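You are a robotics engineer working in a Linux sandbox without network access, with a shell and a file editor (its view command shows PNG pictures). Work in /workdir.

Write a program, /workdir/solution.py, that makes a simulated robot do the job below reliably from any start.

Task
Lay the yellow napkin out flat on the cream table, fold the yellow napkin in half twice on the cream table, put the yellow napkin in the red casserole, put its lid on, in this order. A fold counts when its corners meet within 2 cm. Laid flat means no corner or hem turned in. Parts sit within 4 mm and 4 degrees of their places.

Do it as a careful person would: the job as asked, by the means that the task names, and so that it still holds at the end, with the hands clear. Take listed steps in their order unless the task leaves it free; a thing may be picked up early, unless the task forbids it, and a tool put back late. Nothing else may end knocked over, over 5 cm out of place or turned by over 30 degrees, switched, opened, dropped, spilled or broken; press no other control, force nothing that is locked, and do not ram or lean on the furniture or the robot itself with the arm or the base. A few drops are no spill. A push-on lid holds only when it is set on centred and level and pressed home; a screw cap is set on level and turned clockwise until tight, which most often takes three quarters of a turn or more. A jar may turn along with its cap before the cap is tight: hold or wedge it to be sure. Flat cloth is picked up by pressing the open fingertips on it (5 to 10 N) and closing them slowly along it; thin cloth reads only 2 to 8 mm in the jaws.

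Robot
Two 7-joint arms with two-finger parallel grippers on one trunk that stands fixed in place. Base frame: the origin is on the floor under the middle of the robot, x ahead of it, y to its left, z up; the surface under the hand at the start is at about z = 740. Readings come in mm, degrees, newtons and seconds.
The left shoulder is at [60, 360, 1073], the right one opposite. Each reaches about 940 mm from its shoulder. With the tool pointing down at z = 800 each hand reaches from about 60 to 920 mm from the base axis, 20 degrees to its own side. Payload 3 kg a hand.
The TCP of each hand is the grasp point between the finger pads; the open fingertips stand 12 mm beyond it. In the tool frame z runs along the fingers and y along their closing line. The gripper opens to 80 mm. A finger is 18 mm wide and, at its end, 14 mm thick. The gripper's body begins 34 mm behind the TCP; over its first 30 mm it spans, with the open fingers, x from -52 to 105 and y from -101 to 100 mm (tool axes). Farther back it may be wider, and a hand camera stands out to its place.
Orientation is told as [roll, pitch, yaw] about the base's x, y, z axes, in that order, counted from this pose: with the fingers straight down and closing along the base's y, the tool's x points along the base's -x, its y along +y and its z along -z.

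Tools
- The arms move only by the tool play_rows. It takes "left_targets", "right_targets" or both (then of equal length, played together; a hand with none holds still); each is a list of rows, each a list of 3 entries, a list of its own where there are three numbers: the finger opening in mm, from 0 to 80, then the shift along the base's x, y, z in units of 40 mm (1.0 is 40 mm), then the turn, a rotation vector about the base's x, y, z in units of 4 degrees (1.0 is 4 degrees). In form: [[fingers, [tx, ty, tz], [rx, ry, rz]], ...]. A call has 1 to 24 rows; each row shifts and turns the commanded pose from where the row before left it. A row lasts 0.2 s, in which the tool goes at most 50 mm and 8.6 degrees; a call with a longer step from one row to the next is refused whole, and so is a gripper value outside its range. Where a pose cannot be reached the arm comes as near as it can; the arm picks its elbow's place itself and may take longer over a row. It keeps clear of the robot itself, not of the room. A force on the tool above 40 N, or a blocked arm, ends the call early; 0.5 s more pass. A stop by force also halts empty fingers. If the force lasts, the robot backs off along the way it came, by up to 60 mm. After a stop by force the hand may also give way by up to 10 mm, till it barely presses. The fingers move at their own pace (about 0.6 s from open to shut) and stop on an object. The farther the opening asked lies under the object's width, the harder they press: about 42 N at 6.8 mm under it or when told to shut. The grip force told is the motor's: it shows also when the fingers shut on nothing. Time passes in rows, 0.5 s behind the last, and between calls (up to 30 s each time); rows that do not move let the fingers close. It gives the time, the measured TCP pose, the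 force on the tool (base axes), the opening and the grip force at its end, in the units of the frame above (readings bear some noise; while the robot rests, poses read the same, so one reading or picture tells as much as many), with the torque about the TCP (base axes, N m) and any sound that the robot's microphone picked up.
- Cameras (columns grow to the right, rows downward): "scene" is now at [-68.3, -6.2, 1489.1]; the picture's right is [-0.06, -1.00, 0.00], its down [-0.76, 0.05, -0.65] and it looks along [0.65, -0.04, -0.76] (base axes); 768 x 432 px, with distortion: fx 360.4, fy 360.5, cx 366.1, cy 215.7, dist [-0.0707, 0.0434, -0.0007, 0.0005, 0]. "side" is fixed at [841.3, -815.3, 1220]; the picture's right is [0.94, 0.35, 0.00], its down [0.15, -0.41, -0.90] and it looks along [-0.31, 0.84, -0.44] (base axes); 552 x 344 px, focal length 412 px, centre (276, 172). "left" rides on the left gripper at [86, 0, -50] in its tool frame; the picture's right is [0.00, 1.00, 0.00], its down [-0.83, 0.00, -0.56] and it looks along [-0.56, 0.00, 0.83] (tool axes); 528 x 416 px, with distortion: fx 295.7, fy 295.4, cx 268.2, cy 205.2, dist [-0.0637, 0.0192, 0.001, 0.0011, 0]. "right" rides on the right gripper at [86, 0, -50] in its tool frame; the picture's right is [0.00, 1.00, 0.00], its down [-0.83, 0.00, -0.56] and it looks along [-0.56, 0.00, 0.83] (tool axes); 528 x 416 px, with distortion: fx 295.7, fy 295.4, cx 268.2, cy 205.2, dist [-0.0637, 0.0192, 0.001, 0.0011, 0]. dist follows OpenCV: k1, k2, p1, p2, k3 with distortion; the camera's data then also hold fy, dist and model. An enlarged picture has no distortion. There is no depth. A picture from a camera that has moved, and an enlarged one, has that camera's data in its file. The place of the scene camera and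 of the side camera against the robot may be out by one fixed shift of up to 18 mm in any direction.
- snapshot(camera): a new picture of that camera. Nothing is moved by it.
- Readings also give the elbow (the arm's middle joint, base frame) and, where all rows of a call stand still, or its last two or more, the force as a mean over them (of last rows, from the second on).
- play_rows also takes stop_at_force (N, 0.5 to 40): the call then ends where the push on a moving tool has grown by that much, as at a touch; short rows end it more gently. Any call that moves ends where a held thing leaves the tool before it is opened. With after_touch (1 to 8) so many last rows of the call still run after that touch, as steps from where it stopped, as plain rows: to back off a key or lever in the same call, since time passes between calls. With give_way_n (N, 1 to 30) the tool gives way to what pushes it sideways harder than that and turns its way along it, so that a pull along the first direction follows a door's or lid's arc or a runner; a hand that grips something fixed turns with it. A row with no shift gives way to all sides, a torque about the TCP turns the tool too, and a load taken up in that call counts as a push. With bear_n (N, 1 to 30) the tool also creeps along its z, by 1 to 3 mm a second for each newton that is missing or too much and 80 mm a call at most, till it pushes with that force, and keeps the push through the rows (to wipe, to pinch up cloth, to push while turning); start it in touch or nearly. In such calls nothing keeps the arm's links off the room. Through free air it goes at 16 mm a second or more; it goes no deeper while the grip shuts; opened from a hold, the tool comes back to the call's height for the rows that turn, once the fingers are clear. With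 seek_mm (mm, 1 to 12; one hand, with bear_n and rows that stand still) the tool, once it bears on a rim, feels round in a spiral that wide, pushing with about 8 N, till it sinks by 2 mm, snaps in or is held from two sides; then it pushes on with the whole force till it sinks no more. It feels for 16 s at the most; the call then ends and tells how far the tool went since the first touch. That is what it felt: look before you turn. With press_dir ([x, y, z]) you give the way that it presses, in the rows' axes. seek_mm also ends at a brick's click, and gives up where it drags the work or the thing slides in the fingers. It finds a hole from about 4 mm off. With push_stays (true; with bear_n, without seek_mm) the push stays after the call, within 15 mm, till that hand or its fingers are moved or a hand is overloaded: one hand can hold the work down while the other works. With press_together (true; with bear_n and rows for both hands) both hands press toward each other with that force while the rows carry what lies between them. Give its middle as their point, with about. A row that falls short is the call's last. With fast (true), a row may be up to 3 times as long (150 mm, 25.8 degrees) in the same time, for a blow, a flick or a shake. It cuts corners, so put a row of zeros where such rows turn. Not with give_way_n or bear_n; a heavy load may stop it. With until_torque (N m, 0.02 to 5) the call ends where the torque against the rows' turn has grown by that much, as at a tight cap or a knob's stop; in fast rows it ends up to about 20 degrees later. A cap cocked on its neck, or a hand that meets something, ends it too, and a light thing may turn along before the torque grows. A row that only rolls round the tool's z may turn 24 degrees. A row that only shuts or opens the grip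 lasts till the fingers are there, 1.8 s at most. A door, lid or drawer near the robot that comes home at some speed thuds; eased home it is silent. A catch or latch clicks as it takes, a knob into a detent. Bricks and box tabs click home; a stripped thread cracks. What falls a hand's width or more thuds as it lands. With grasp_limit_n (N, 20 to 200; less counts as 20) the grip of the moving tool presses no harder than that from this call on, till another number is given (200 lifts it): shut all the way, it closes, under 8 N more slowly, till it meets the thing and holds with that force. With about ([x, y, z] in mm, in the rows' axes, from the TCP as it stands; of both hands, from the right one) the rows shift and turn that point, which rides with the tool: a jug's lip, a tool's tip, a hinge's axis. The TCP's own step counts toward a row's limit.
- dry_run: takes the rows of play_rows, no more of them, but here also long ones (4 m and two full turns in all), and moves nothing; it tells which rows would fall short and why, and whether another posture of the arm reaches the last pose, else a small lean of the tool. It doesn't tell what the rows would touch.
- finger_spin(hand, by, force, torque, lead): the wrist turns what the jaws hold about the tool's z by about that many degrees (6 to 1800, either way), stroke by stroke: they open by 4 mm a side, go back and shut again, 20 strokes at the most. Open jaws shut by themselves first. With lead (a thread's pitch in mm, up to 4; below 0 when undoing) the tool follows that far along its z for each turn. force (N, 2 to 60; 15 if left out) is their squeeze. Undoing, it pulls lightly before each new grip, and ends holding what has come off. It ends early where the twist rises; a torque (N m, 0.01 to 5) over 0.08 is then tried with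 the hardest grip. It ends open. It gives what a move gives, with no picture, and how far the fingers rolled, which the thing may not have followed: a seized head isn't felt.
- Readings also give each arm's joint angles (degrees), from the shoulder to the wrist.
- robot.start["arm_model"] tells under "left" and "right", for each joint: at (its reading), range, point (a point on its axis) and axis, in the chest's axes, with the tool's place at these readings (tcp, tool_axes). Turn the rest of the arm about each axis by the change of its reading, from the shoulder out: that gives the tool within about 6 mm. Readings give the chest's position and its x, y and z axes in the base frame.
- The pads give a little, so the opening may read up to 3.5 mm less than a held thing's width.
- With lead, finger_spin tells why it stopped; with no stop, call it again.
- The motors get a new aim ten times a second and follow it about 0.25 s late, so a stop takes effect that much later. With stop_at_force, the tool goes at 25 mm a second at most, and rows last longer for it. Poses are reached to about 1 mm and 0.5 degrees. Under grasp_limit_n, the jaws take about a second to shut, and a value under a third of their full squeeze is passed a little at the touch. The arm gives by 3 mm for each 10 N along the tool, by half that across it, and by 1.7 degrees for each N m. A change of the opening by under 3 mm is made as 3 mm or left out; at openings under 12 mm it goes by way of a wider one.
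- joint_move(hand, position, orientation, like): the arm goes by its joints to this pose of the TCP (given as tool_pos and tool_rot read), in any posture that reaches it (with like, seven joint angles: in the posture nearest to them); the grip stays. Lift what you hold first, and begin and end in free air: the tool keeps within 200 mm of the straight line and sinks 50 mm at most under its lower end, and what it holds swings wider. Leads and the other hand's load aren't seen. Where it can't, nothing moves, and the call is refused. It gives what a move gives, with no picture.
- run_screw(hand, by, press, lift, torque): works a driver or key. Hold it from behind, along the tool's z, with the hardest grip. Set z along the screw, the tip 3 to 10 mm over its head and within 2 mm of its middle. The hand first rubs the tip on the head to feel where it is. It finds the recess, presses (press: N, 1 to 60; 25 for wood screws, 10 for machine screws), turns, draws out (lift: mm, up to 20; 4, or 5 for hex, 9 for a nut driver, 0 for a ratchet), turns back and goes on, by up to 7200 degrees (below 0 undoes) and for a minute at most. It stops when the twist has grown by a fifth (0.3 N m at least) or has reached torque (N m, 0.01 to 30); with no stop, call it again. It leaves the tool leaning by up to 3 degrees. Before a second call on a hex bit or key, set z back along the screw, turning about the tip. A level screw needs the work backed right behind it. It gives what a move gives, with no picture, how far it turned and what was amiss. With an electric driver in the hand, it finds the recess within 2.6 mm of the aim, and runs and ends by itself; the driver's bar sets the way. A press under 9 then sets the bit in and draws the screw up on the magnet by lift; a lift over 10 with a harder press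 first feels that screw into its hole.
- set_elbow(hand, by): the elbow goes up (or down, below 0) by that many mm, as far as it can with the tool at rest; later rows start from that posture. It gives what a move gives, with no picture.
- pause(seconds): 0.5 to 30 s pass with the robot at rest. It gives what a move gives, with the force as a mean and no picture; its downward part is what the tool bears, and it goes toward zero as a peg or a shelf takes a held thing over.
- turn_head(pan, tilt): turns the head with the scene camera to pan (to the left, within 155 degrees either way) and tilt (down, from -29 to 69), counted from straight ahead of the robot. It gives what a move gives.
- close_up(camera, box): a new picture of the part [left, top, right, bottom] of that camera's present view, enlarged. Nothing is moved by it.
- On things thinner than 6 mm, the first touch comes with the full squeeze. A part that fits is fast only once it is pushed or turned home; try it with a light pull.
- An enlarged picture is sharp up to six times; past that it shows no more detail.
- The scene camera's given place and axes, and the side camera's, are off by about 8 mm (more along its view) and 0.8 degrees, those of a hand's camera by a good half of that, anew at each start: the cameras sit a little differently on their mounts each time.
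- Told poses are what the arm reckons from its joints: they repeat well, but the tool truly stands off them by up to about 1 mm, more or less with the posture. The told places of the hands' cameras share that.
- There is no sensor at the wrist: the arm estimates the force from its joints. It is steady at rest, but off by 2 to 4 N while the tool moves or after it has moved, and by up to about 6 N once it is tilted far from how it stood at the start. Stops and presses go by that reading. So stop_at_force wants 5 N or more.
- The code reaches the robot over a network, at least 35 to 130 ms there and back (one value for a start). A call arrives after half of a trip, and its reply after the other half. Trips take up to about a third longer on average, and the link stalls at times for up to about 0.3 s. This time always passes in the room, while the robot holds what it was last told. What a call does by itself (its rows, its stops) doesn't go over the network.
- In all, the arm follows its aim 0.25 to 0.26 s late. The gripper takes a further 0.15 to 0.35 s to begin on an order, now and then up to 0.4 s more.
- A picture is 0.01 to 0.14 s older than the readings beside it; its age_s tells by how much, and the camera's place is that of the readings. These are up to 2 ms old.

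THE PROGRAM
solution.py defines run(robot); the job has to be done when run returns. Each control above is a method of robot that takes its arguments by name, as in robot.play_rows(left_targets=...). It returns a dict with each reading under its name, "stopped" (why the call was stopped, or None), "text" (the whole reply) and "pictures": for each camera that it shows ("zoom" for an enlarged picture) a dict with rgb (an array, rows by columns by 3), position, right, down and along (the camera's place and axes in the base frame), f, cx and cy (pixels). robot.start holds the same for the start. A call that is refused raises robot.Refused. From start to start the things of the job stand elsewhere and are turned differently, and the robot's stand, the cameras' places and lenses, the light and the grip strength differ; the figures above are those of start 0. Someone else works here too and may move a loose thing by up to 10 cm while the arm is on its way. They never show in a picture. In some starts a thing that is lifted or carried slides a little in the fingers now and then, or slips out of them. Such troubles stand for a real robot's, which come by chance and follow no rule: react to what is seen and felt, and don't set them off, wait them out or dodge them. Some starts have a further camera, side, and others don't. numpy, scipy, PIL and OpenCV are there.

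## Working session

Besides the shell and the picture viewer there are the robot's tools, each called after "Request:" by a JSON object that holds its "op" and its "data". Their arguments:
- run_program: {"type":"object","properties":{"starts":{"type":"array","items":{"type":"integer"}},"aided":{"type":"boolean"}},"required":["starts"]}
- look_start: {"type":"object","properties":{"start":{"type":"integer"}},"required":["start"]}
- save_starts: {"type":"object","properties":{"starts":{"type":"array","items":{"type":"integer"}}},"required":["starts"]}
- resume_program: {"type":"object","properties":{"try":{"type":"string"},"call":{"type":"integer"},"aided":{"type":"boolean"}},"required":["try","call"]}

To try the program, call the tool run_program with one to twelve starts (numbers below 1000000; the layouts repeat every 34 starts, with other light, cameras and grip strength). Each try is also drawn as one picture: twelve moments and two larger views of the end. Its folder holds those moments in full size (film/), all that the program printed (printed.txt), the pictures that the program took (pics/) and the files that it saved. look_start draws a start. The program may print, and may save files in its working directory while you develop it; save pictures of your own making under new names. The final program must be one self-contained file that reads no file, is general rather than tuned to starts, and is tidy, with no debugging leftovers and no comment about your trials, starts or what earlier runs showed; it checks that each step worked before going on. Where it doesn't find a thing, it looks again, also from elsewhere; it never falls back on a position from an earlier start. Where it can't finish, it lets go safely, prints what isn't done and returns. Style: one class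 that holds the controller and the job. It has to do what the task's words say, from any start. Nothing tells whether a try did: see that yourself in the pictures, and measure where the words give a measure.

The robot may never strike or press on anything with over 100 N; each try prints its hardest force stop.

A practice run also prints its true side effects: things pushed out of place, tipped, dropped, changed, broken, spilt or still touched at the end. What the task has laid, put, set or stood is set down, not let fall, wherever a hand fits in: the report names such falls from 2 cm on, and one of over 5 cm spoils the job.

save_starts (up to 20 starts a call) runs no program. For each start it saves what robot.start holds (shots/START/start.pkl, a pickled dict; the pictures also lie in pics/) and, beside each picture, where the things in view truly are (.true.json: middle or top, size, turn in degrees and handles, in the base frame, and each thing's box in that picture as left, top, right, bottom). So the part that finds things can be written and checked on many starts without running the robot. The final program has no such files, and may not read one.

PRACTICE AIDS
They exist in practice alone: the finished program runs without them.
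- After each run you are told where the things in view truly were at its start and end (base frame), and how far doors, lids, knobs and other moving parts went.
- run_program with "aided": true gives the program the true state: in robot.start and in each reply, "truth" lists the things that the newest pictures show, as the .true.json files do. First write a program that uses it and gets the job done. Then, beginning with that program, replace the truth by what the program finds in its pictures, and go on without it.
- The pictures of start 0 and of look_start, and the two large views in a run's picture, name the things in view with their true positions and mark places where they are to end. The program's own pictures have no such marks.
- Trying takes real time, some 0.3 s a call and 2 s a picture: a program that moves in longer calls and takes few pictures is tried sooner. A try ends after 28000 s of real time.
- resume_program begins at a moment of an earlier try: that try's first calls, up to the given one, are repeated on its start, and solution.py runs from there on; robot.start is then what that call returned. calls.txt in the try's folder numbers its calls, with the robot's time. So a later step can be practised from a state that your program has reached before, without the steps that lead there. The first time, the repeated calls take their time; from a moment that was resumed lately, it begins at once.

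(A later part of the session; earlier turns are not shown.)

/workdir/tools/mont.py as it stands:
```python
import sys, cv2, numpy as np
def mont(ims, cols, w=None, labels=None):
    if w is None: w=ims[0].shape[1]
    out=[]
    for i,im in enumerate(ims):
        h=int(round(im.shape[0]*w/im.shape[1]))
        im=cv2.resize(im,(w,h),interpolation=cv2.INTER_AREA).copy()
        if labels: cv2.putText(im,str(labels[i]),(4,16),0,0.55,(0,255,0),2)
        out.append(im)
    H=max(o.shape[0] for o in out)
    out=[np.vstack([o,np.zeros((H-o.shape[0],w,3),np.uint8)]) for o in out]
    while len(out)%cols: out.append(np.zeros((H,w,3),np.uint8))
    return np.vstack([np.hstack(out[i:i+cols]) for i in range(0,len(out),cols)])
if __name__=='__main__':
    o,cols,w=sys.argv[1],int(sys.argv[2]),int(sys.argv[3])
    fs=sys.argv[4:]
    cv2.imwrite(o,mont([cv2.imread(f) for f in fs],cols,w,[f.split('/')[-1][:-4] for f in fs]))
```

Request:
{"op": "run_program", "data": {"starts": [138,140,141,142,144,132,150,151,152,153,154,155], "aided": true}}

```text
start 138: the program ran to its end; ended at 298 s after 141 calls; force stops 0; side effects: none; picture: runs/103_start138/film.png
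truly, at the start (base frame, mm): yellow napkin middle [682.0, -289.0, 746.0], its own corners [[610.0, -296.0, 741.0], [518.0, -404.0, 743.0], [688.0, -223.0, 748.0], [869.0, -205.0, 749.0]], 54% lying open; cream table top [647.0, 345.0, 740.0], turned -90.0 degrees; hot box top [415.0, -20.0, 748.0], turned -90.0 degrees; red casserole lid middle [730.0, 27.0, 763.0], turned 17.0 degrees; red casserole middle [415.0, -20.0, 775.0], turned -90.0 degrees
truly, at the end (base frame, mm): yellow napkin middle [415.0, -20.0, 752.0], its own corners [[340.0, -83.0, 749.0], [348.0, -92.0, 749.0], [351.0, -93.0, 750.0], [348.0, -94.0, 757.0]], 27% lying open; cream table top [647.0, 345.0, 740.0], turned -90.0 degrees; hot box top [415.0, -20.0, 748.0], turned -90.0 degrees; red casserole lid middle [730.0, 27.0, 763.0], turned 17.0 degrees; red casserole middle [415.0, -20.0, 775.0], turned -90.0 degrees

start 140: the program ran to its end; ended at 1131 s after 521 calls; force stops 0; side effects: none; picture: runs/103_start140/film.png
truly, at the start (base frame, mm): yellow napkin middle [685.0, -290.0, 745.0], its own corners [[603.0, -281.0, 741.0], [506.0, -380.0, 743.0], [699.0, -228.0, 743.0], [880.0, -235.0, 755.0]], 53% lying open; cream table top [647.0, 345.0, 740.0], turned -90.0 degrees; hot box top [415.0, -20.0, 748.0], turned -90.0 degrees; red casserole lid middle [742.0, 46.0, 763.0], turned -30.0 degrees; red casserole middle [415.0, -20.0, 775.0], turned -90.0 degrees
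truly, at the end (base frame, mm): yellow napkin middle [417.0, -21.0, 753.0], its own corners [[345.0, -96.0, 749.0], [350.0, -97.0, 751.0], [346.0, -94.0, 752.0], [349.0, -78.0, 749.0]], 27% lying open; cream table top [647.0, 345.0, 740.0], turned -90.0 degrees; hot box top [415.0, -20.0, 748.0], turned -90.0 degrees; red casserole lid middle [742.0, 46.0, 763.0], turned -30.0 degrees; red casserole middle [415.0, -20.0, 775.0], turned -90.0 degrees

start 141: the program ran to its end; ended at 601 s after 294 calls; force stops 0; side effects: none; picture: runs/103_start141/film.png
truly, at the start (base frame, mm): yellow napkin middle [658.0, -383.0, 745.0], its own corners [[579.0, -384.0, 741.0], [490.0, -491.0, 742.0], [665.0, -319.0, 743.0], [848.0, -306.0, 751.0]], 54% lying open; cream table top [647.0, 245.0, 740.0], turned -90.0 degrees; hot box top [415.0, -120.0, 748.0], turned -90.0 degrees; red casserole lid middle [789.0, -56.0, 763.0], turned 97.0 degrees; red casserole middle [415.0, -120.0, 775.0], turned -90.0 degrees
truly, at the end (base frame, mm): yellow napkin middle [414.0, -115.0, 752.0], its own corners [[344.0, -181.0, 749.0], [350.0, -186.0, 749.0], [349.0, -187.0, 750.0], [347.0, -189.0, 751.0]], 27% lying open; cream table top [647.0, 245.0, 740.0], turned -90.0 degrees; hot box top [415.0, -120.0, 748.0], turned -90.0 degrees; red casserole lid middle [789.0, -56.0, 763.0], turned 97.0 degrees; red casserole middle [415.0, -120.0, 775.0], turned -90.0 degrees

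start 142: the program ran to its end; ended at 306 s after 147 calls; force stops 0; side effects: none; picture: runs/103_start142/film.png
truly, at the start (base frame, mm): yellow napkin middle [674.0, -274.0, 746.0], its own corners [[599.0, -276.0, 741.0], [495.0, -367.0, 745.0], [691.0, -209.0, 753.0], [870.0, -220.0, 750.0]], 51% lying open; cream table top [647.0, 345.0, 740.0], turned -90.0 degrees; hot box top [415.0, -20.0, 748.0], turned -90.0 degrees; red casserole lid middle [753.0, 4.0, 763.0], turned -112.0 degrees; red casserole middle [415.0, -20.0, 775.0], turned -90.0 degrees
truly, at the end (base frame, mm): yellow napkin middle [415.0, -16.0, 753.0], its own corners [[350.0, -82.0, 749.0], [359.0, -91.0, 749.0], [354.0, -90.0, 749.0], [351.0, -94.0, 758.0]], 25% lying open; cream table top [647.0, 345.0, 740.0], turned -90.0 degrees; hot box top [415.0, -20.0, 748.0], turned -90.0 degrees; red casserole lid middle [753.0, 4.0, 763.0], turned -112.0 degrees; red casserole middle [415.0, -20.0, 775.0], turned -90.0 degrees

start 144: the program ran to its end; ended at 372 s after 218 calls; force stops 0; side effects: chapati cloth on the floor; picture: runs/103_start144/film.png
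truly, at the start (base frame, mm): yellow napkin middle [687.0, -239.0, 746.0], its own corners [[611.0, -233.0, 741.0], [502.0, -316.0, 742.0], [705.0, -179.0, 743.0], [886.0, -194.0, 750.0]], 54% lying open; cream table top [647.0, 395.0, 740.0], turned -90.0 degrees; hot box top [415.0, 30.0, 748.0], turned -90.0 degrees; red casserole lid middle [722.0, 110.0, 763.0], turned -121.0 degrees; red casserole middle [415.0, 30.0, 775.0], turned -90.0 degrees
truly, at the end (base frame, mm): yellow napkin middle [259.0, 445.0, 10.0], its own corners [[133.0, 578.0, 1.0], [251.0, 452.0, 6.0], [233.0, 316.0, 1.0], [363.0, 539.0, 1.0]], 39% lying open; cream table top [647.0, 395.0, 740.0], turned -90.0 degrees; hot box top [415.0, 30.0, 748.0], turned -90.0 degrees; red casserole lid middle [722.0, 110.0, 763.0], turned -121.0 degrees

start 132: the program ran to its end; ended at 296 s after 141 calls; force stops 0; side effects: none; picture: runs/103_start132/film.png
truly, at the start (base frame, mm): yellow napkin middle [648.0, -277.0, 746.0], its own corners [[575.0, -267.0, 741.0], [466.0, -360.0, 741.0], [655.0, -213.0, 743.0], [848.0, -229.0, 749.0]], 54% lying open; cream table top [647.0, 345.0, 740.0], turned -90.0 degrees; hot box top [415.0, -20.0, 748.0], turned -90.0 degrees; red casserole lid middle [747.0, 3.0, 763.0], turned 171.0 degrees; red casserole middle [415.0, -20.0, 775.0], turned -90.0 degrees
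truly, at the end (base frame, mm): yellow napkin middle [414.0, -22.0, 752.0], its own corners [[338.0, -81.0, 749.0], [344.0, -91.0, 749.0], [350.0, -94.0, 751.0], [343.0, -91.0, 754.0]], 27% lying open; cream table top [647.0, 345.0, 740.0], turned -90.0 degrees; hot box top [415.0, -20.0, 748.0], turned -90.0 degrees; red casserole lid middle [747.0, 3.0, 763.0], turned 171.0 degrees; red casserole middle [415.0, -20.0, 775.0], turned -90.0 degrees

start 150: the program ran to its end; ended at 294 s after 141 calls; force stops 0; side effects: none; picture: runs/103_start150/film.png
truly, at the start (base frame, mm): yellow napkin middle [658.0, -376.0, 746.0], its own corners [[583.0, -369.0, 741.0], [479.0, -465.0, 742.0], [668.0, -311.0, 745.0], [856.0, -323.0, 750.0]], 54% lying open; cream table top [648.0, 245.0, 740.0], turned -90.0 degrees; hot box top [415.0, -120.0, 748.0], turned -90.0 degrees; red casserole lid middle [731.0, -25.0, 763.0], turned 42.0 degrees; red casserole middle [415.0, -120.0, 775.0], turned -90.0 degrees
truly, at the end (base frame, mm): yellow napkin middle [415.0, -115.0, 753.0], its own corners [[352.0, -184.0, 749.0], [356.0, -190.0, 749.0], [354.0, -192.0, 750.0], [350.0, -195.0, 751.0]], 25% lying open; cream table top [648.0, 245.0, 740.0], turned -90.0 degrees; hot box top [415.0, -120.0, 748.0], turned -90.0 degrees; red casserole lid middle [731.0, -25.0, 763.0], turned 42.0 degrees; red casserole middle [415.0, -120.0, 775.0], turned -90.0 degrees

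start 151: the program ran to its end; ended at 302 s after 141 calls; force stops 0; side effects: none; picture: runs/103_start151/film.png
truly, at the start (base frame, mm): yellow napkin middle [643.0, -280.0, 746.0], its own corners [[569.0, -278.0, 741.0], [465.0, -371.0, 741.0], [653.0, -217.0, 743.0], [840.0, -221.0, 750.0]], 54% lying open; cream table top [647.0, 345.0, 740.0], turned -90.0 degrees; hot box top [415.0, -20.0, 748.0], turned -90.0 degrees; red casserole lid middle [795.0, 36.0, 763.0], turned -127.0 degrees; red casserole middle [415.0, -20.0, 775.0], turned -90.0 degrees
truly, at the end (base frame, mm): yellow napkin middle [414.0, -15.0, 752.0], its own corners [[347.0, -83.0, 749.0], [348.0, -87.0, 749.0], [352.0, -87.0, 750.0], [348.0, -92.0, 751.0]], 26% lying open; cream table top [647.0, 345.0, 740.0], turned -90.0 degrees; hot box top [415.0, -20.0, 748.0], turned -90.0 degrees; red casserole lid middle [795.0, 36.0, 763.0], turned -127.0 degrees; red casserole middle [415.0, -20.0, 775.0], turned -90.0 degrees

start 152: the program ran to its end; ended at 323 s after 153 calls; force stops 0; side effects: none; picture: runs/103_start152/film.png
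truly, at the start (base frame, mm): yellow napkin middle [662.0, -194.0, 746.0], its own corners [[588.0, -183.0, 741.0], [481.0, -279.0, 741.0], [665.0, -129.0, 746.0], [863.0, -151.0, 749.0]], 53% lying open; cream table top [647.0, 445.0, 740.0], turned -90.0 degrees; hot box top [415.0, 80.0, 748.0], turned -90.0 degrees; red casserole lid middle [738.0, 91.0, 763.0], turned -104.0 degrees; red casserole middle [415.0, 80.0, 775.0], turned -90.0 degrees
truly, at the end (base frame, mm): yellow napkin middle [420.0, 82.0, 752.0], its own corners [[347.0, 22.0, 749.0], [352.0, 14.0, 749.0], [357.0, 6.0, 752.0], [343.0, 15.0, 751.0]], 27% lying open; cream table top [647.0, 445.0, 740.0], turned -90.0 degrees; hot box top [415.0, 79.0, 748.0], turned -90.0 degrees; red casserole lid middle [738.0, 91.0, 763.0], turned -104.0 degrees; red casserole middle [415.0, 79.0, 775.0], turned -90.0 degrees

start 153: the program ran to its end; ended at 294 s after 143 calls; force stops 0; side effects: none; picture: runs/103_start153/film.png
truly, at the start (base frame, mm): yellow napkin middle [605.0, -285.0, 746.0], its own corners [[531.0, -287.0, 741.0], [427.0, -379.0, 742.0], [619.0, -223.0, 742.0], [798.0, -218.0, 749.0]], 54% lying open; cream table top [647.0, 345.0, 740.0], turned -90.0 degrees; hot box top [415.0, -20.0, 748.0], turned -90.0 degrees; red casserole lid middle [733.0, 17.0, 763.0], turned -101.0 degrees; red casserole middle [415.0, -20.0, 775.0], turned -90.0 degrees
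truly, at the end (base frame, mm): yellow napkin middle [414.0, -18.0, 752.0], its own corners [[343.0, -79.0, 749.0], [346.0, -87.0, 749.0], [350.0, -88.0, 750.0], [347.0, -93.0, 755.0]], 26% lying open; cream table top [647.0, 345.0, 740.0], turned -90.0 degrees; hot box top [415.0, -20.0, 748.0], turned -90.0 degrees; red casserole lid middle [733.0, 17.0, 763.0], turned -101.0 degrees; red casserole middle [415.0, -20.0, 775.0], turned -90.0 degrees

start 154: the program ran to its end; ended at 1024 s after 498 calls; force stops 0; side effects: none; picture: runs/103_start154/film.png
truly, at the start (base frame, mm): yellow napkin middle [714.0, -292.0, 746.0], its own corners [[639.0, -286.0, 741.0], [533.0, -378.0, 741.0], [723.0, -228.0, 743.0], [912.0, -239.0, 749.0]], 54% lying open; cream table top [647.0, 345.0, 740.0], turned -90.0 degrees; hot box top [415.0, -20.0, 748.0], turned -90.0 degrees; red casserole lid middle [707.0, 17.0, 763.0], turned 179.0 degrees; red casserole middle [415.0, -20.0, 775.0], turned -90.0 degrees
truly, at the end (base frame, mm): yellow napkin middle [420.0, -13.0, 754.0], its own corners [[350.0, -95.0, 753.0], [352.0, -91.0, 751.0], [344.0, -71.0, 749.0], [373.0, -80.0, 752.0]], 27% lying open; cream table top [647.0, 345.0, 740.0], turned -90.0 degrees; hot box top [415.0, -20.0, 748.0], turned -90.0 degrees; red casserole lid middle [707.0, 17.0, 763.0], turned 179.0 degrees; red casserole middle [415.0, -20.0, 775.0], turned -90.0 degrees

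start 155: the program ran to its end; ended at 308 s after 141 calls; force stops 0; side effects: none; picture: runs/103_start155/film.png
truly, at the start (base frame, mm): yellow napkin middle [650.0, -206.0, 746.0], its own corners [[580.0, -203.0, 741.0], [462.0, -276.0, 741.0], [662.0, -143.0, 743.0], [852.0, -168.0, 749.0]], 54% lying open; cream table top [647.0, 445.0, 740.0], turned -90.0 degrees; hot box top [415.0, 80.0, 748.0], turned -90.0 degrees; red casserole lid middle [795.0, 152.0, 763.0], turned 128.0 degrees; red casserole middle [415.0, 80.0, 775.0], turned -90.0 degrees
truly, at the end (base frame, mm): yellow napkin middle [414.0, 85.0, 752.0], its own corners [[344.0, 16.0, 749.0], [353.0, 13.0, 749.0], [354.0, 8.0, 750.0], [350.0, 5.0, 752.0]], 27% lying open; cream table top [647.0, 445.0, 740.0], turned -90.0 degrees; hot box top [416.0, 78.0, 748.0], turned -91.0 degrees; red casserole lid middle [795.0, 152.0, 763.0], turned 128.0 degrees; red casserole middle [416.0, 78.0, 775.0], turned -91.0 degrees
```

```bash
cd /workdir; cat > tools/f2.sh <<'E'
#!/bin/bash
for d in $(ls -d /workdir/runs/$1* | sort -V); do echo == ${d##*_}; grep -E -A2 "pic.*(second_fold|inpot${2:+|$2})|FAIL|overhang " $d/log.txt | grep -E "pic.*(second_fold|inpot${2:+|$2})|box|FAIL|tops|overhang" | sed 's/np.float64//g; s/, /,/g; s/ call [0-9]*//; s/open [0-9.]* //; s/ L \[.*//; s/\([0-9]\.[0-9]\)[0-9]\{5,\}/\1/g' | cut -c1-150; done
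E
tools/f2.sh 103 "line_up_strip"
```

```text
== start132
  pic 22 line_up_strip top 756 pair 8 all 287 oc [[515,614,741],[510,614,742],[229,617,723],[232,612,717]]
  box [[241,612],[515,612],[511,759],[245,761]] [274. 147. 266. 150.] 0.98
take_overhang 114 236  gaps 2.1 79.8
  pic 23 second_fold top 759 pair 12 all 18 oc [[515,614,741],[510,614,742],[506,619,743],[498,610,744]]
  box [[362,603],[516,609],[512,763],[362,757]] [154. 154. 149. 154.] 0.947
  tops [18]
  overhang 28.0 32.4 -0.6
take_overhang 131 272  gaps 2.9 79.8
  pic 26 inpot top 771 pair 12 all 18 oc [[338,-81,749],[344,-91,749],[350,-94,751],[343,-91,754]]
  box [[336,-95],[491,-103],[483,44],[339,58]] [155. 147. 144. 152.] 0.947
== start138
  pic 22 line_up_strip top 755 pair 7 all 290 oc [[518,611,741],[514,614,742],[229,615,723],[232,612,717]]
  box [[242,610],[519,612],[513,760],[246,760]] [276. 148. 267. 150.] 0.983
take_overhang 114 239  gaps 2.2 80.0
  pic 23 second_fold top 757 pair 8 all 12 oc [[518,611,741],[514,614,742],[511,621,743],[508,614,743]]
  box [[370,602],[520,611],[518,769],[364,756]] [151. 158. 154. 154.] 0.946
  tops [13]
  overhang 26.9 30.7 0.4
take_overhang 131 274  gaps 3.4 80.0
  pic 26 inpot top 769 pair 12 all 16 oc [[340,-83,749],[348,-92,749],[351,-93,750],[348,-94,757]]
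  box [[342,-95],[496,-99],[487,50],[337,57]] [154. 149. 150. 153.] 0.952
== start140
  pic 22 line_up_strip top 756 pair 7 all 295 oc [[521,603,741],[516,605,742],[227,617,730],[230,614,724]]
  box [[234,615],[522,604],[521,751],[240,763]] [289. 148. 282. 148.] 0.973
take_overhang 114 240  gaps 2.2 79.9
  pic 23 second_fold top 760 pair 13 all 25 oc [[521,603,741],[517,605,742],[509,603,742],[497,598,745]]
  box [[366,600],[523,599],[524,752],[374,753]] [157. 153. 150. 153.] 0.956
  tops [21]
FAIL second_fold 121 255 RuntimeError("the fold's corners do not meet")
FAIL lay_flat 204 431 RuntimeError('the napkin does not lie flat')
FAIL first_fold 285 605 RuntimeError("the fold's corners do not meet")
FAIL first_fold 401 863 RuntimeError("the fold's corners do not meet")
  pic 71 line_up_strip top 755 pair 8 all 294 oc [[520,612,741],[226,614,728],[227,612,720],[513,611,741]]
  box [[227,612],[521,611],[517,760],[249,763]] [294. 149. 269. 153.] 0.977
take_overhang 494 1070  gaps 2.2 79.9
  pic 72 second_fold top 761 pair 7 all 8 oc [[520,611,741],[516,616,743],[513,614,743],[513,611,741]]
  box [[367,602],[521,610],[521,764],[369,756]] [155. 153. 153. 154.] 0.983
  tops [7]
  overhang 28.3 32.2 0.9
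take_overhang 511 1107  gaps 3.0 79.9
  pic 75 inpot top 778 pair 17 all 19 oc [[345,-96,749],[350,-97,751],[346,-94,752],[349,-78,749]]
  box [[346,-96],[493,-102],[488,49],[344,59]] [148. 151. 144. 155.] 0.988
== start141
  pic 22 line_up_strip top 755 pair 7 all 291 oc [[517,612,743],[512,614,743],[227,616,725],[230,611,721]]
  box [[241,614],[518,612],[515,759],[245,762]] [277. 147. 270. 148.] 0.989
take_overhang 114 236  gaps 2.4 79.9
  pic 23 second_fold top 760 pair 13 all 21 oc [[517,612,741],[512,614,742],[508,613,742],[497,607,745]]
  box [[364,603],[519,607],[515,761],[366,757]] [155. 154. 149. 155.] 0.95
  tops [20]
FAIL second_fold 121 252 RuntimeError("the fold's corners do not meet")
  pic 43 line_up_strip top 756 pair 12 all 296 oc [[525,605,741],[515,612,742],[232,619,729],[230,615,725]]
  box [[238,617],[526,608],[518,757],[232,767]] [287. 149. 286. 151.] 0.957
take_overhang 267 540  gaps 2.4 79.7
  pic 44 second_fold top 763 pair 11 all 12 oc [[525,605,741],[515,612,742],[515,609,743],[513,603,743]]
  box [[372,604],[522,602],[536,757],[380,760]] [150. 156. 156. 157.] 0.958
  tops [12]
  overhang 28.1 33.5 0.9
take_overhang 284 576  gaps 3.6 79.7
  pic 47 inpot top 773 pair 8 all 9 oc [[344,-181,749],[350,-186,749],[349,-187,750],[347,-189,751]]
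  box [[348,-189],[497,-194],[485,-43],[334,-37]] [149. 151. 152. 153.] 0.951
== start142
  pic 22 line_up_strip top 755 pair 6 all 287 oc [[513,596,741],[508,599,742],[228,620,722],[228,616,718]]
  box [[242,615],[516,594],[521,742],[243,763]] [275. 149. 279. 148.] 0.972
  pic 23 line_up_strip top 754 pair 7 all 290 oc [[517,611,741],[511,614,742],[227,616,726],[228,612,722]]
  box [[238,613],[520,609],[516,758],[245,759]] [282. 149. 271. 146.] 0.979
take_overhang 120 246  gaps 2.0 79.9
  pic 24 second_fold top 764 pair 10 all 13 oc [[518,611,741],[514,614,742],[513,612,743],[507,604,743]]
  box [[372,599],[519,601],[525,758],[373,755]] [147. 157. 152. 156.] 0.956
  tops [13]
  overhang 27.4 31.5 -0.2
take_overhang 137 282  gaps 3.1 79.9
  pic 27 inpot top 782 pair 10 all 15 oc [[350,-82,749],[359,-91,749],[354,-90,749],[351,-94,758]]
  box [[350,-97],[502,-92],[482,56],[330,51]] [151. 149. 152. 149.] 0.958
== start144
FAIL draw_in 183 328 RuntimeError('the napkin is nowhere to be seen')
== start150
  pic 22 line_up_strip top 755 pair 7 all 291 oc [[521,613,741],[516,614,742],[230,613,727],[232,608,722]]
  box [[245,610],[524,612],[516,760],[247,758]] [279. 148. 269. 148.] 0.991
take_overhang 114 234  gaps 2.2 79.7
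  pic 23 second_fold top 762 pair 5 all 9 oc [[521,613,741],[516,614,742],[517,617,742],[514,609,743]]
  box [[374,602],[521,609],[529,761],[373,757]] [147. 153. 156. 155.] 0.971
  tops [9]
  overhang 28.2 32.7 -0.0
take_overhang 131 269  gaps 3.2 79.7
  pic 26 inpot top 782 pair 7 all 11 oc [[352,-184,749],[356,-190,749],[354,-192,750],[350,-195,751]]
  box [[353,-196],[502,-194],[481,-47],[331,-46]] [149. 149. 150. 151.] 0.965
== start151
  pic 22 line_up_strip top 755 pair 6 all 288 oc [[517,612,741],[513,613,742],[230,615,723],[231,610,719]]
  box [[245,609],[520,611],[514,759],[246,758]] [275. 148. 268. 149.] 0.99
take_overhang 114 244  gaps 2.3 80.0
  pic 23 second_fold top 762 pair 8 all 10 oc [[516,612,741],[512,612,742],[515,620,742],[511,611,743]]
  box [[371,600],[519,611],[521,765],[369,756]] [149. 154. 152. 157.] 0.973
  tops [10]
  overhang 26.2 32.1 0.0
take_overhang 131 278  gaps 3.1 80.0
  pic 26 inpot top 771 pair 5 all 9 oc [[347,-83,749],[348,-87,749],[352,-87,750],[348,-92,751]]
  box [[348,-92],[499,-92],[484,58],[334,57]] [151. 151. 151. 150.] 0.963
== start152
  pic 22 line_up_strip top 758 pair 12 all 302 oc [[530,602,742],[523,599,742],[229,626,736],[233,615,736]]
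  box [[228,617],[534,598],[536,746],[233,762]] [307. 148. 304. 145.] 0.959
  pic 23 line_up_strip top 758 pair 12 all 297 oc [[525,608,742],[519,605,742],[229,625,730],[232,614,732]]
  box [[234,618],[529,604],[530,752],[224,761]] [296. 147. 306. 144.] 0.965
  pic 24 line_up_strip top 758 pair 12 all 296 oc [[523,613,742],[517,610,742],[227,621,729],[231,610,730]]
  box [[234,614],[528,610],[524,758],[219,757]] [294. 148. 305. 144.] 0.96
take_overhang 126 263  gaps 2.3 79.8
  pic 25 second_fold top 762 pair 15 all 22 oc [[524,613,742],[518,610,742],[522,617,744],[505,603,743]]
  box [[372,601],[527,604],[526,758],[376,754]] [155. 154. 150. 153.] 0.949
  tops [19]
  overhang 29.3 32.1 -0.2
take_overhang 143 299  gaps 3.0 79.8
  pic 28 inpot top 771 pair 10 all 19 oc [[347,22,749],[352,14,749],[357,6,752],[343,15,751]]
  box [[345,8],[494,-6],[494,148],[345,161]] [150. 153. 149. 153.] 0.961
== start153
  pic 23 line_up_strip top 756 pair 8 all 289 oc [[517,616,741],[513,615,742],[228,616,725],[232,611,720]]
  box [[242,612],[521,614],[512,761],[245,760]] [279. 147. 267. 148.] 0.981
take_overhang 116 234  gaps 2.2 79.9
  pic 24 second_fold top 761 pair 6 all 9 oc [[517,616,741],[513,615,741],[514,619,742],[510,611,744]]
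  box [[372,604],[519,611],[523,766],[367,758]] [147. 155. 156. 154.] 0.963
  tops [10]
  overhang 27.0 31.7 -0.6
take_overhang 133 270  gaps 3.1 79.9
  pic 27 inpot top 774 pair 9 all 16 oc [[343,-79,749],[346,-87,749],[350,-88,750],[347,-93,755]]
  box [[344,-93],[495,-98],[484,53],[337,52]] [151. 152. 147. 146.] 0.965
== start154
  pic 22 line_up_strip top 755 pair 9 all 290 oc [[517,603,741],[508,605,742],[228,618,723],[229,615,721]]
  box [[240,616],[520,602],[518,751],[244,763]] [280. 148. 274. 147.] 0.976
  pic 23 line_up_strip top 755 pair 8 all 291 oc [[517,608,741],[509,610,742],[227,616,724],[228,612,722]]
  box [[238,614],[520,607],[515,756],[244,760]] [282. 149. 271. 146.] 0.979
take_overhang 120 254  gaps 2.6 80.1
  pic 24 second_fold top 760 pair 14 all 22 oc [[517,608,741],[509,610,742],[508,609,742],[496,603,745]]
  box [[363,600],[521,603],[517,757],[369,754]] [158. 154. 148. 155.] 0.947
  tops [22]
FAIL second_fold 127 269 RuntimeError("the fold's corners do not meet")
  pic 47 line_up_strip top 755 pair 6 all 300 oc [[225,620,737],[521,608,747],[525,605,743],[229,619,736]]
  box [[224,618],[525,606],[536,757],[229,765]] [302. 152. 307. 147.] 0.977
take_overhang 271 549  gaps 2.2 79.6
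  pic 48 second_fold top 765 pair 9 all 17 oc [[519,606,743],[523,606,742],[527,605,741],[510,605,744]]
  box [[375,597],[526,604],[536,756],[381,760]] [152. 152. 155. 163.] 0.979
  tops [24]
FAIL second_fold 278 564 RuntimeError("the fold's corners do not meet")
  pic 71 line_up_strip top 755 pair 4 all 290 oc [[223,617,724],[512,608,745],[512,607,741],[224,618,723]]
  box [[227,616],[513,606],[525,758],[226,764]] [287. 153. 299. 148.] 0.97
  pic 72 line_up_strip top 755 pair 4 all 290 oc [[223,617,724],[512,608,745],[512,607,741],[224,618,723]]
  box [[227,615],[513,606],[525,758],[227,763]] [287. 152. 298. 148.] 0.972
  pic 73 line_up_strip top 755 pair 4 all 292 oc [[223,615,727],[514,612,745],[514,610,741],[223,617,726]]
  box [[226,616],[515,609],[524,762],[227,762]] [289. 153. 297. 147.] 0.974
take_overhang 471 964  gaps 2.6 80.1
  pic 74 second_fold top 766 pair 5 all 9 oc [[512,610,745],[515,612,743],[514,611,741],[507,610,746]]
  box [[366,599],[516,609],[525,761],[371,763]] [150. 152. 154. 164.] 0.969
  tops [17]
  overhang 26.6 29.0 -0.3
take_overhang 488 1000  gaps 3.1 80.1
  pic 77 inpot top 776 pair 24 all 31 oc [[350,-95,753],[352,-91,751],[344,-71,749],[373,-80,752]]
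  box [[349,-95],[497,-81],[485,59],[346,66]] [149. 141. 139. 162.] 1.007
== start155
  pic 22 line_up_strip top 756 pair 9 all 295 oc [[526,614,741],[518,617,742],[231,617,728],[232,612,727]]
  box [[237,614],[528,614],[517,764],[244,762]] [290. 150. 274. 148.] 0.974
take_overhang 114 249  gaps 2.3 79.5
  pic 23 second_fold top 765 pair 8 all 12 oc [[526,614,741],[518,617,742],[521,617,743],[515,610,744]]
  box [[376,605],[525,608],[530,764],[377,760]] [149. 156. 154. 155.] 0.973
  tops [12]
  overhang 26.6 33.3 0.2
take_overhang 131 285  gaps 3.3 79.5
  pic 26 inpot top 773 pair 9 all 13 oc [[344,16,749],[353,13,749],[354,8,750],[350,5,752]]
  box [[345,5],[501,8],[480,160],[331,153]] [156. 153. 149. 150.] 0.954
```

```bash
cd /workdir; cut -c1-220 runs/103_start144/log.txt | grep -v STATE
```

```text
calibrate 12 19  pot [414.8  29.7 810. ] -0.0 true [415.0, 30.0, 748.0] edge None mount [ 1.6  0.5 -3.4 -0.1  0.1 -0. ]
calibrate 21 36  pot [415.1  29.  810. ] -0.1 true [415.0, 30.0, 748.0] edge None mount [-0.2  1.9  1.7 -0.4 -0.1  0.1]
survey 27 43  pot [415.1  29.  810. ] -0.1 true [415.0, 30.0, 748.0] edge 254.0 mount 
  pic 13 call 33 pick_up open 0.54 top 767 pair 182 all 403 oc [[611, -233, 741], [502, -316, 742], [705, -179, 743], [886, -194, 750]]
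pinch 39 67 [] gaps 79.9 2.2 L [ 429.8  589.9 1060.2] R [ 535.6 -296.4  763. ]
pick_up 39 67 right 
  pic 16 call 49 take_hanging_tip open 0.15 top 1314 pair 221 all 340 oc [[501, -85, 1064], [499, -76, 1288], [576, -12, 1091], [551, -59, 952]]
  pic 19 call 57 take_hanging_tip open 0.16 top 1313 pair 222 all 338 oc [[514, -42, 1061], [503, -40, 1284], [525, -138, 1086], [518, -94, 951]]
take_hanging_tip 59 95 353.1168239207279 gaps 1.9 2.2 L [ 518.6 -102.6  979.4] R [ 520.1  -59.7 1310.1] q [47, 21, -14, 122, 114, 66, -143] [25, 2, 9, 81, -1, 98, 114]
  pic 20 call 65 lay_triangle open 0.47 top 775 pair 227 all 360 oc [[389, 473, 742], [327, 255, 741], [481, 474, 741], [314, 615, 741]]
lay_triangle 65 112  
pinch 71 124 [] gaps 2.4 2.2 L [444.2 470.8 766.6] R [334.6 274.4 763.7]
pull_taut 74 130 255.10707555847998 gaps 1.9 2.2 L [ 450.9  530.6 1049.8] R [ 449.   275.5 1049.8]
  pic 21 call 78 spread open 0.19 top 1070 pair 241 all 355 oc [[482, 484, 1068], [548, 260, 1009], [554, 556, 1006], [523, 574, 846]]
spread 81 140 False  q [1, -11, -29, 113, -5, 76, -116] [53, 38, 4, 54, -2, 77, -34]
  pic 24 call 94 take_hanging_tip open 0.16 top 1314 pair 222 all 340 oc [[537, -22, 1063], [500, -52, 1280], [584, -64, 1061], [550, -107, 948]]
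  pic 27 call 105 take_hanging_tip open 0.16 top 1314 pair 224 all 341 oc [[511, -18, 1063], [499, -68, 1281], [575, -25, 1061], [572, -79, 948]]
take_hanging_tip 107 182 327.1595511834821 gaps 1.9 2.2 L [ 568.1  -62.9 1007.1] R [ 520.3  -59.5 1309.4] q [43, 21, -18, 118, 107, 69, -138] [39, 2, -6, 81, 0, 97, 33]
hand_over 110 189 left 
  pic 30 call 124 take_hanging_tip open 0.17 top 1326 pair 146 all 323 oc [[527, 88, 1041], [510, 113, 974], [514, 27, 1136], [503, 14, 1281]]
take_hanging_tip 126 218 338.99910702745433 gaps 1.9 1.9 L [ 519.7   59.5 1309.9] R [508.  111.8 994.4] q [34, 1, -1, 81, 0, 97, 113] [39, 19, -4, 122, 113, 62, -144]
  pic 31 call 133 lay_triangle open 0.51 top 788 pair 263 all 375 oc [[529, 424, 741], [319, 263, 773], [381, 382, 745], [318, 637, 741]]
lay_triangle 133 240  
pinch 139 256 [] gaps 2.4 1.9 L [488.2 434.2 765.3] R [334.6 275.2 764.1]
pull_taut 142 263 262.20001906941195 gaps 2.4 1.9 L [ 449.4  537.4 1049.9] R [ 449.3  275.2 1050. ]
  pic 32 call 146 spread open 0.16 top 1059 pair 230 all 365 oc [[537, 558, 1009], [540, 258, 1047], [539, 271, 914], [517, 511, 785]]
spread 150 281 True  q [1, 6, -34, 132, 15, 77, -137] [-13, -27, -5, 148, -2, 59, -16]
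  pic 33 call 152 draw_in open 0.39 top 38 pair 173 all 280 oc [[133, 578, 1], [251, 452, 6], [233, 316, 1], [363, 539, 1]]
FAIL draw_in 183 328 RuntimeError('the napkin is nowhere to be seen')
Starting over with the napkin: the napkin is nowhere to be seen.
let_go 189 335  
EXC ceback (most recent call last):
  File "solution.py", line 1250, in run
    try: DEV(job)
         ~~~^^^^^
  File "solution.py", line 1254, in DEV
    job.survey(); job.do_napkin()
                  ~~~~~~~~~~~~~^^
  File "solution.py", line 1132, in do_napkin
    self.find_napkin()
    ~~~~~~~~~~~~~~~~^^
  File "solution.py", line 635, in find_napkin
    self.napkin = self.search("napkin", middle)
                  ~~~~~~~~~~~^^^^^^^^^^^^^^^^^^
  File "solution.py", line 591, in search
    raise RuntimeError(f"the {name} is nowhere to be seen")
RuntimeError: the napkin is nowhere to be seen
```

View /workdir/runs/103_start144/film.png

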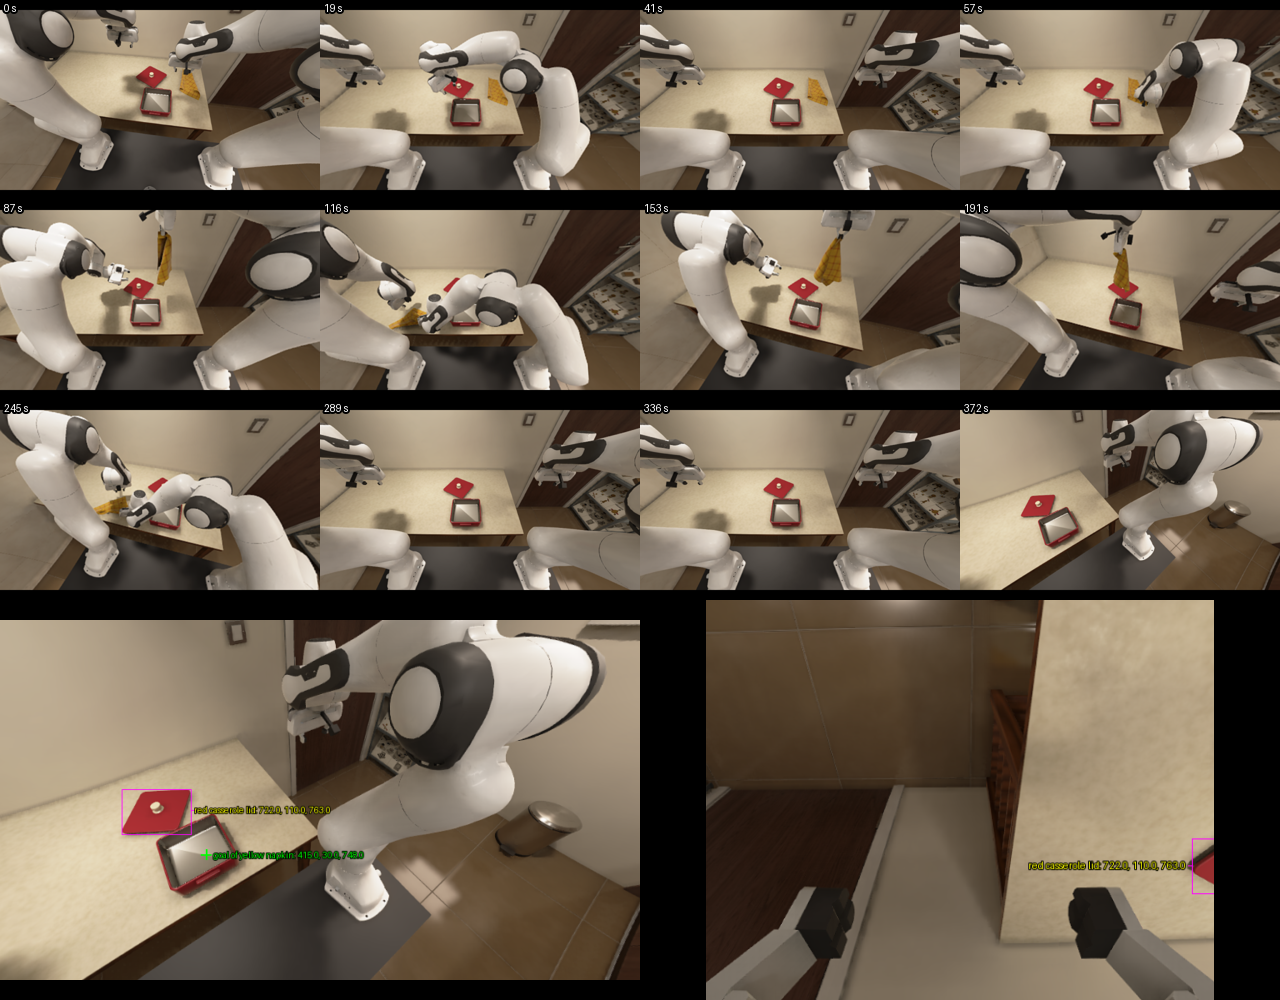

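```bash
cd /workdir; cat tools/hang.py; ls runs/103_start144/*.pkl | tr '\n' ' '; python3 tools/pv.py 3 0 runs/103_start144/v20*.pkl runs/103_start144/v21*.pkl runs/103_start144/v31*.pkl runs/103_start144/v32*.pkl runs/103_start144/v33*.pkl runs/103_start150/v18*.pkl
```

```text
import sys,glob,pickle,re; sys.path.insert(0,'/workdir/tools')
exec(open('/workdir/tools/pv.py').read().split("if __name__")[0])
ims=[];labs=[]
for f in sys.argv[1:]:
    d=f.rsplit('/',1)[0]; log=open(d+'/log.txt').read()
    st=eval(re.search(r'STATE (.*)',log)[1]); v,t=load(f)
    y=st['line']; far=max(540.,st['edge']+260)
    ys=np.arange(y+330,y-70,-2.); zs=np.arange(1080,720,-2.)
    g=np.stack(np.broadcast_arrays(far,ys[None,:],zs[:,None]),axis=-1)
    m=np.nan_to_num(sample(v,'yellow',g))>0.16
    uv=project(v,g).astype(np.float32); im=cv2.remap(np.ascontiguousarray(v['rgb'][...,::-1]),uv[...,0],uv[...,1],cv2.INTER_CUBIC)
    im=cv2.resize(im,None,fx=1.5,fy=1.5)
    k=int(f.split('/v')[-1][:2]); after=log.split(f'pic {k} call')[1].split('\n')
    res=[l for l in after if l.startswith('spread')][:1]
    nxt=[l for l in after if 'lay_flat' in l and 'pic' in l][:1]
    prof=[int(1040-zs[np.flatnonzero(m[:,np.argmin(abs(ys-(y+dy)))])].min()) if m[:,np.argmin(abs(ys-(y+dy)))].any() else 0 for dy in range(0,260,25)]
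    print(f.split('/')[1],k,round(4*m.sum()/290**2,2),prof,res and res[0].split()[3],nxt and nxt[0].split('open')[1][:5],[int(1040-c[2]) for c in t['yellow napkin']['own_corners']])
    ims.append(im);labs.append(d.split('/')[-1].replace('start','')+' %d'%k)
cv2.imwrite('/workdir/view/m0.png',mont(ims,6,300,labs))
runs/103_start144/v01_search_scene.pkl runs/103_start144/v10_search_scene.pkl runs/103_start144/v11_survey_left.pkl runs/103_start144/v12_search_scene.pkl runs/103_start144/v13_pick_up_right.pkl runs/103_start144/v14_take_hanging_tip_left.pkl runs/103_start144/v15_take_hanging_tip_left.pkl runs/103_start144/v16_take_hanging_tip_left.pkl runs/103_start144/v17_take_hanging_tip_left.pkl runs/103_start144/v18_take_hanging_tip_left.pkl runs/103_start144/v19_take_hanging_tip_left.pkl runs/103_start144/v20_lay_triangle_left.pkl runs/103_start144/v21_spread_scene.pkl runs/103_start144/v22_take_hanging_tip_left.pkl runs/103_start144/v23_take_hanging_tip_left.pkl runs/103_start144/v24_take_hanging_tip_left.pkl runs/103_start144/v25_take_hanging_tip_left.pkl runs/103_start144/v26_take_hanging_tip_left.pkl runs/103_start144/v27_take_hanging_tip_left.pkl runs/103_start144/v28_take_hanging_tip_right.pkl runs/103_start144/v29_take_hanging_tip_right.pkl runs/103_start144/v30_take_hanging_tip_right.pkl runs/103_start144/v31_lay_triangle_left.pkl runs/103_start144/v32_spread_scene.pkl runs/103_start144/v33_draw_in_left.pkl runs/103_start144/v34_search_scene.pkl runs/103_start144/v35_search_scene.pkl runs/103_start144/v36_search_scene.pkl runs/103_start144/v37_search_left.pkl runs/103_start144/v38_search_left.pkl runs/103_start144/v39_search_left.pkl runs/103_start144/v40_search_left.pkl runs/103_start144/v41_search_left.pkl runs/103_start144/v42_search_left.pkl runs/103_start144/v43_search_right.pkl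 runs/103_start144/v44_search_right.pkl runs/103_start144/v45_search_right.pkl runs/103_start144/v46_search_right.pkl runs/103_start144/v47_search_scene.pkl runs/103_start144/v48_search_scene.pkl runs/103_start144/v49_search_scene.pkl runs/103_start144/v50_search_left.pkl runs/103_start144/v51_search_left.pkl runs/103_start144/v52_search_left.pkl runs/103_start144/v53_search_left.pkl runs/103_start144/v54_search_left.pkl runs/103_start144/v55_search_left.pkl runs/103_start144/v56_search_right.pkl runs/103_start144/v57_search_right.pkl runs/103_start144/v58_search_right.pkl runs/103_start144/v59_search_right.pkl 
```

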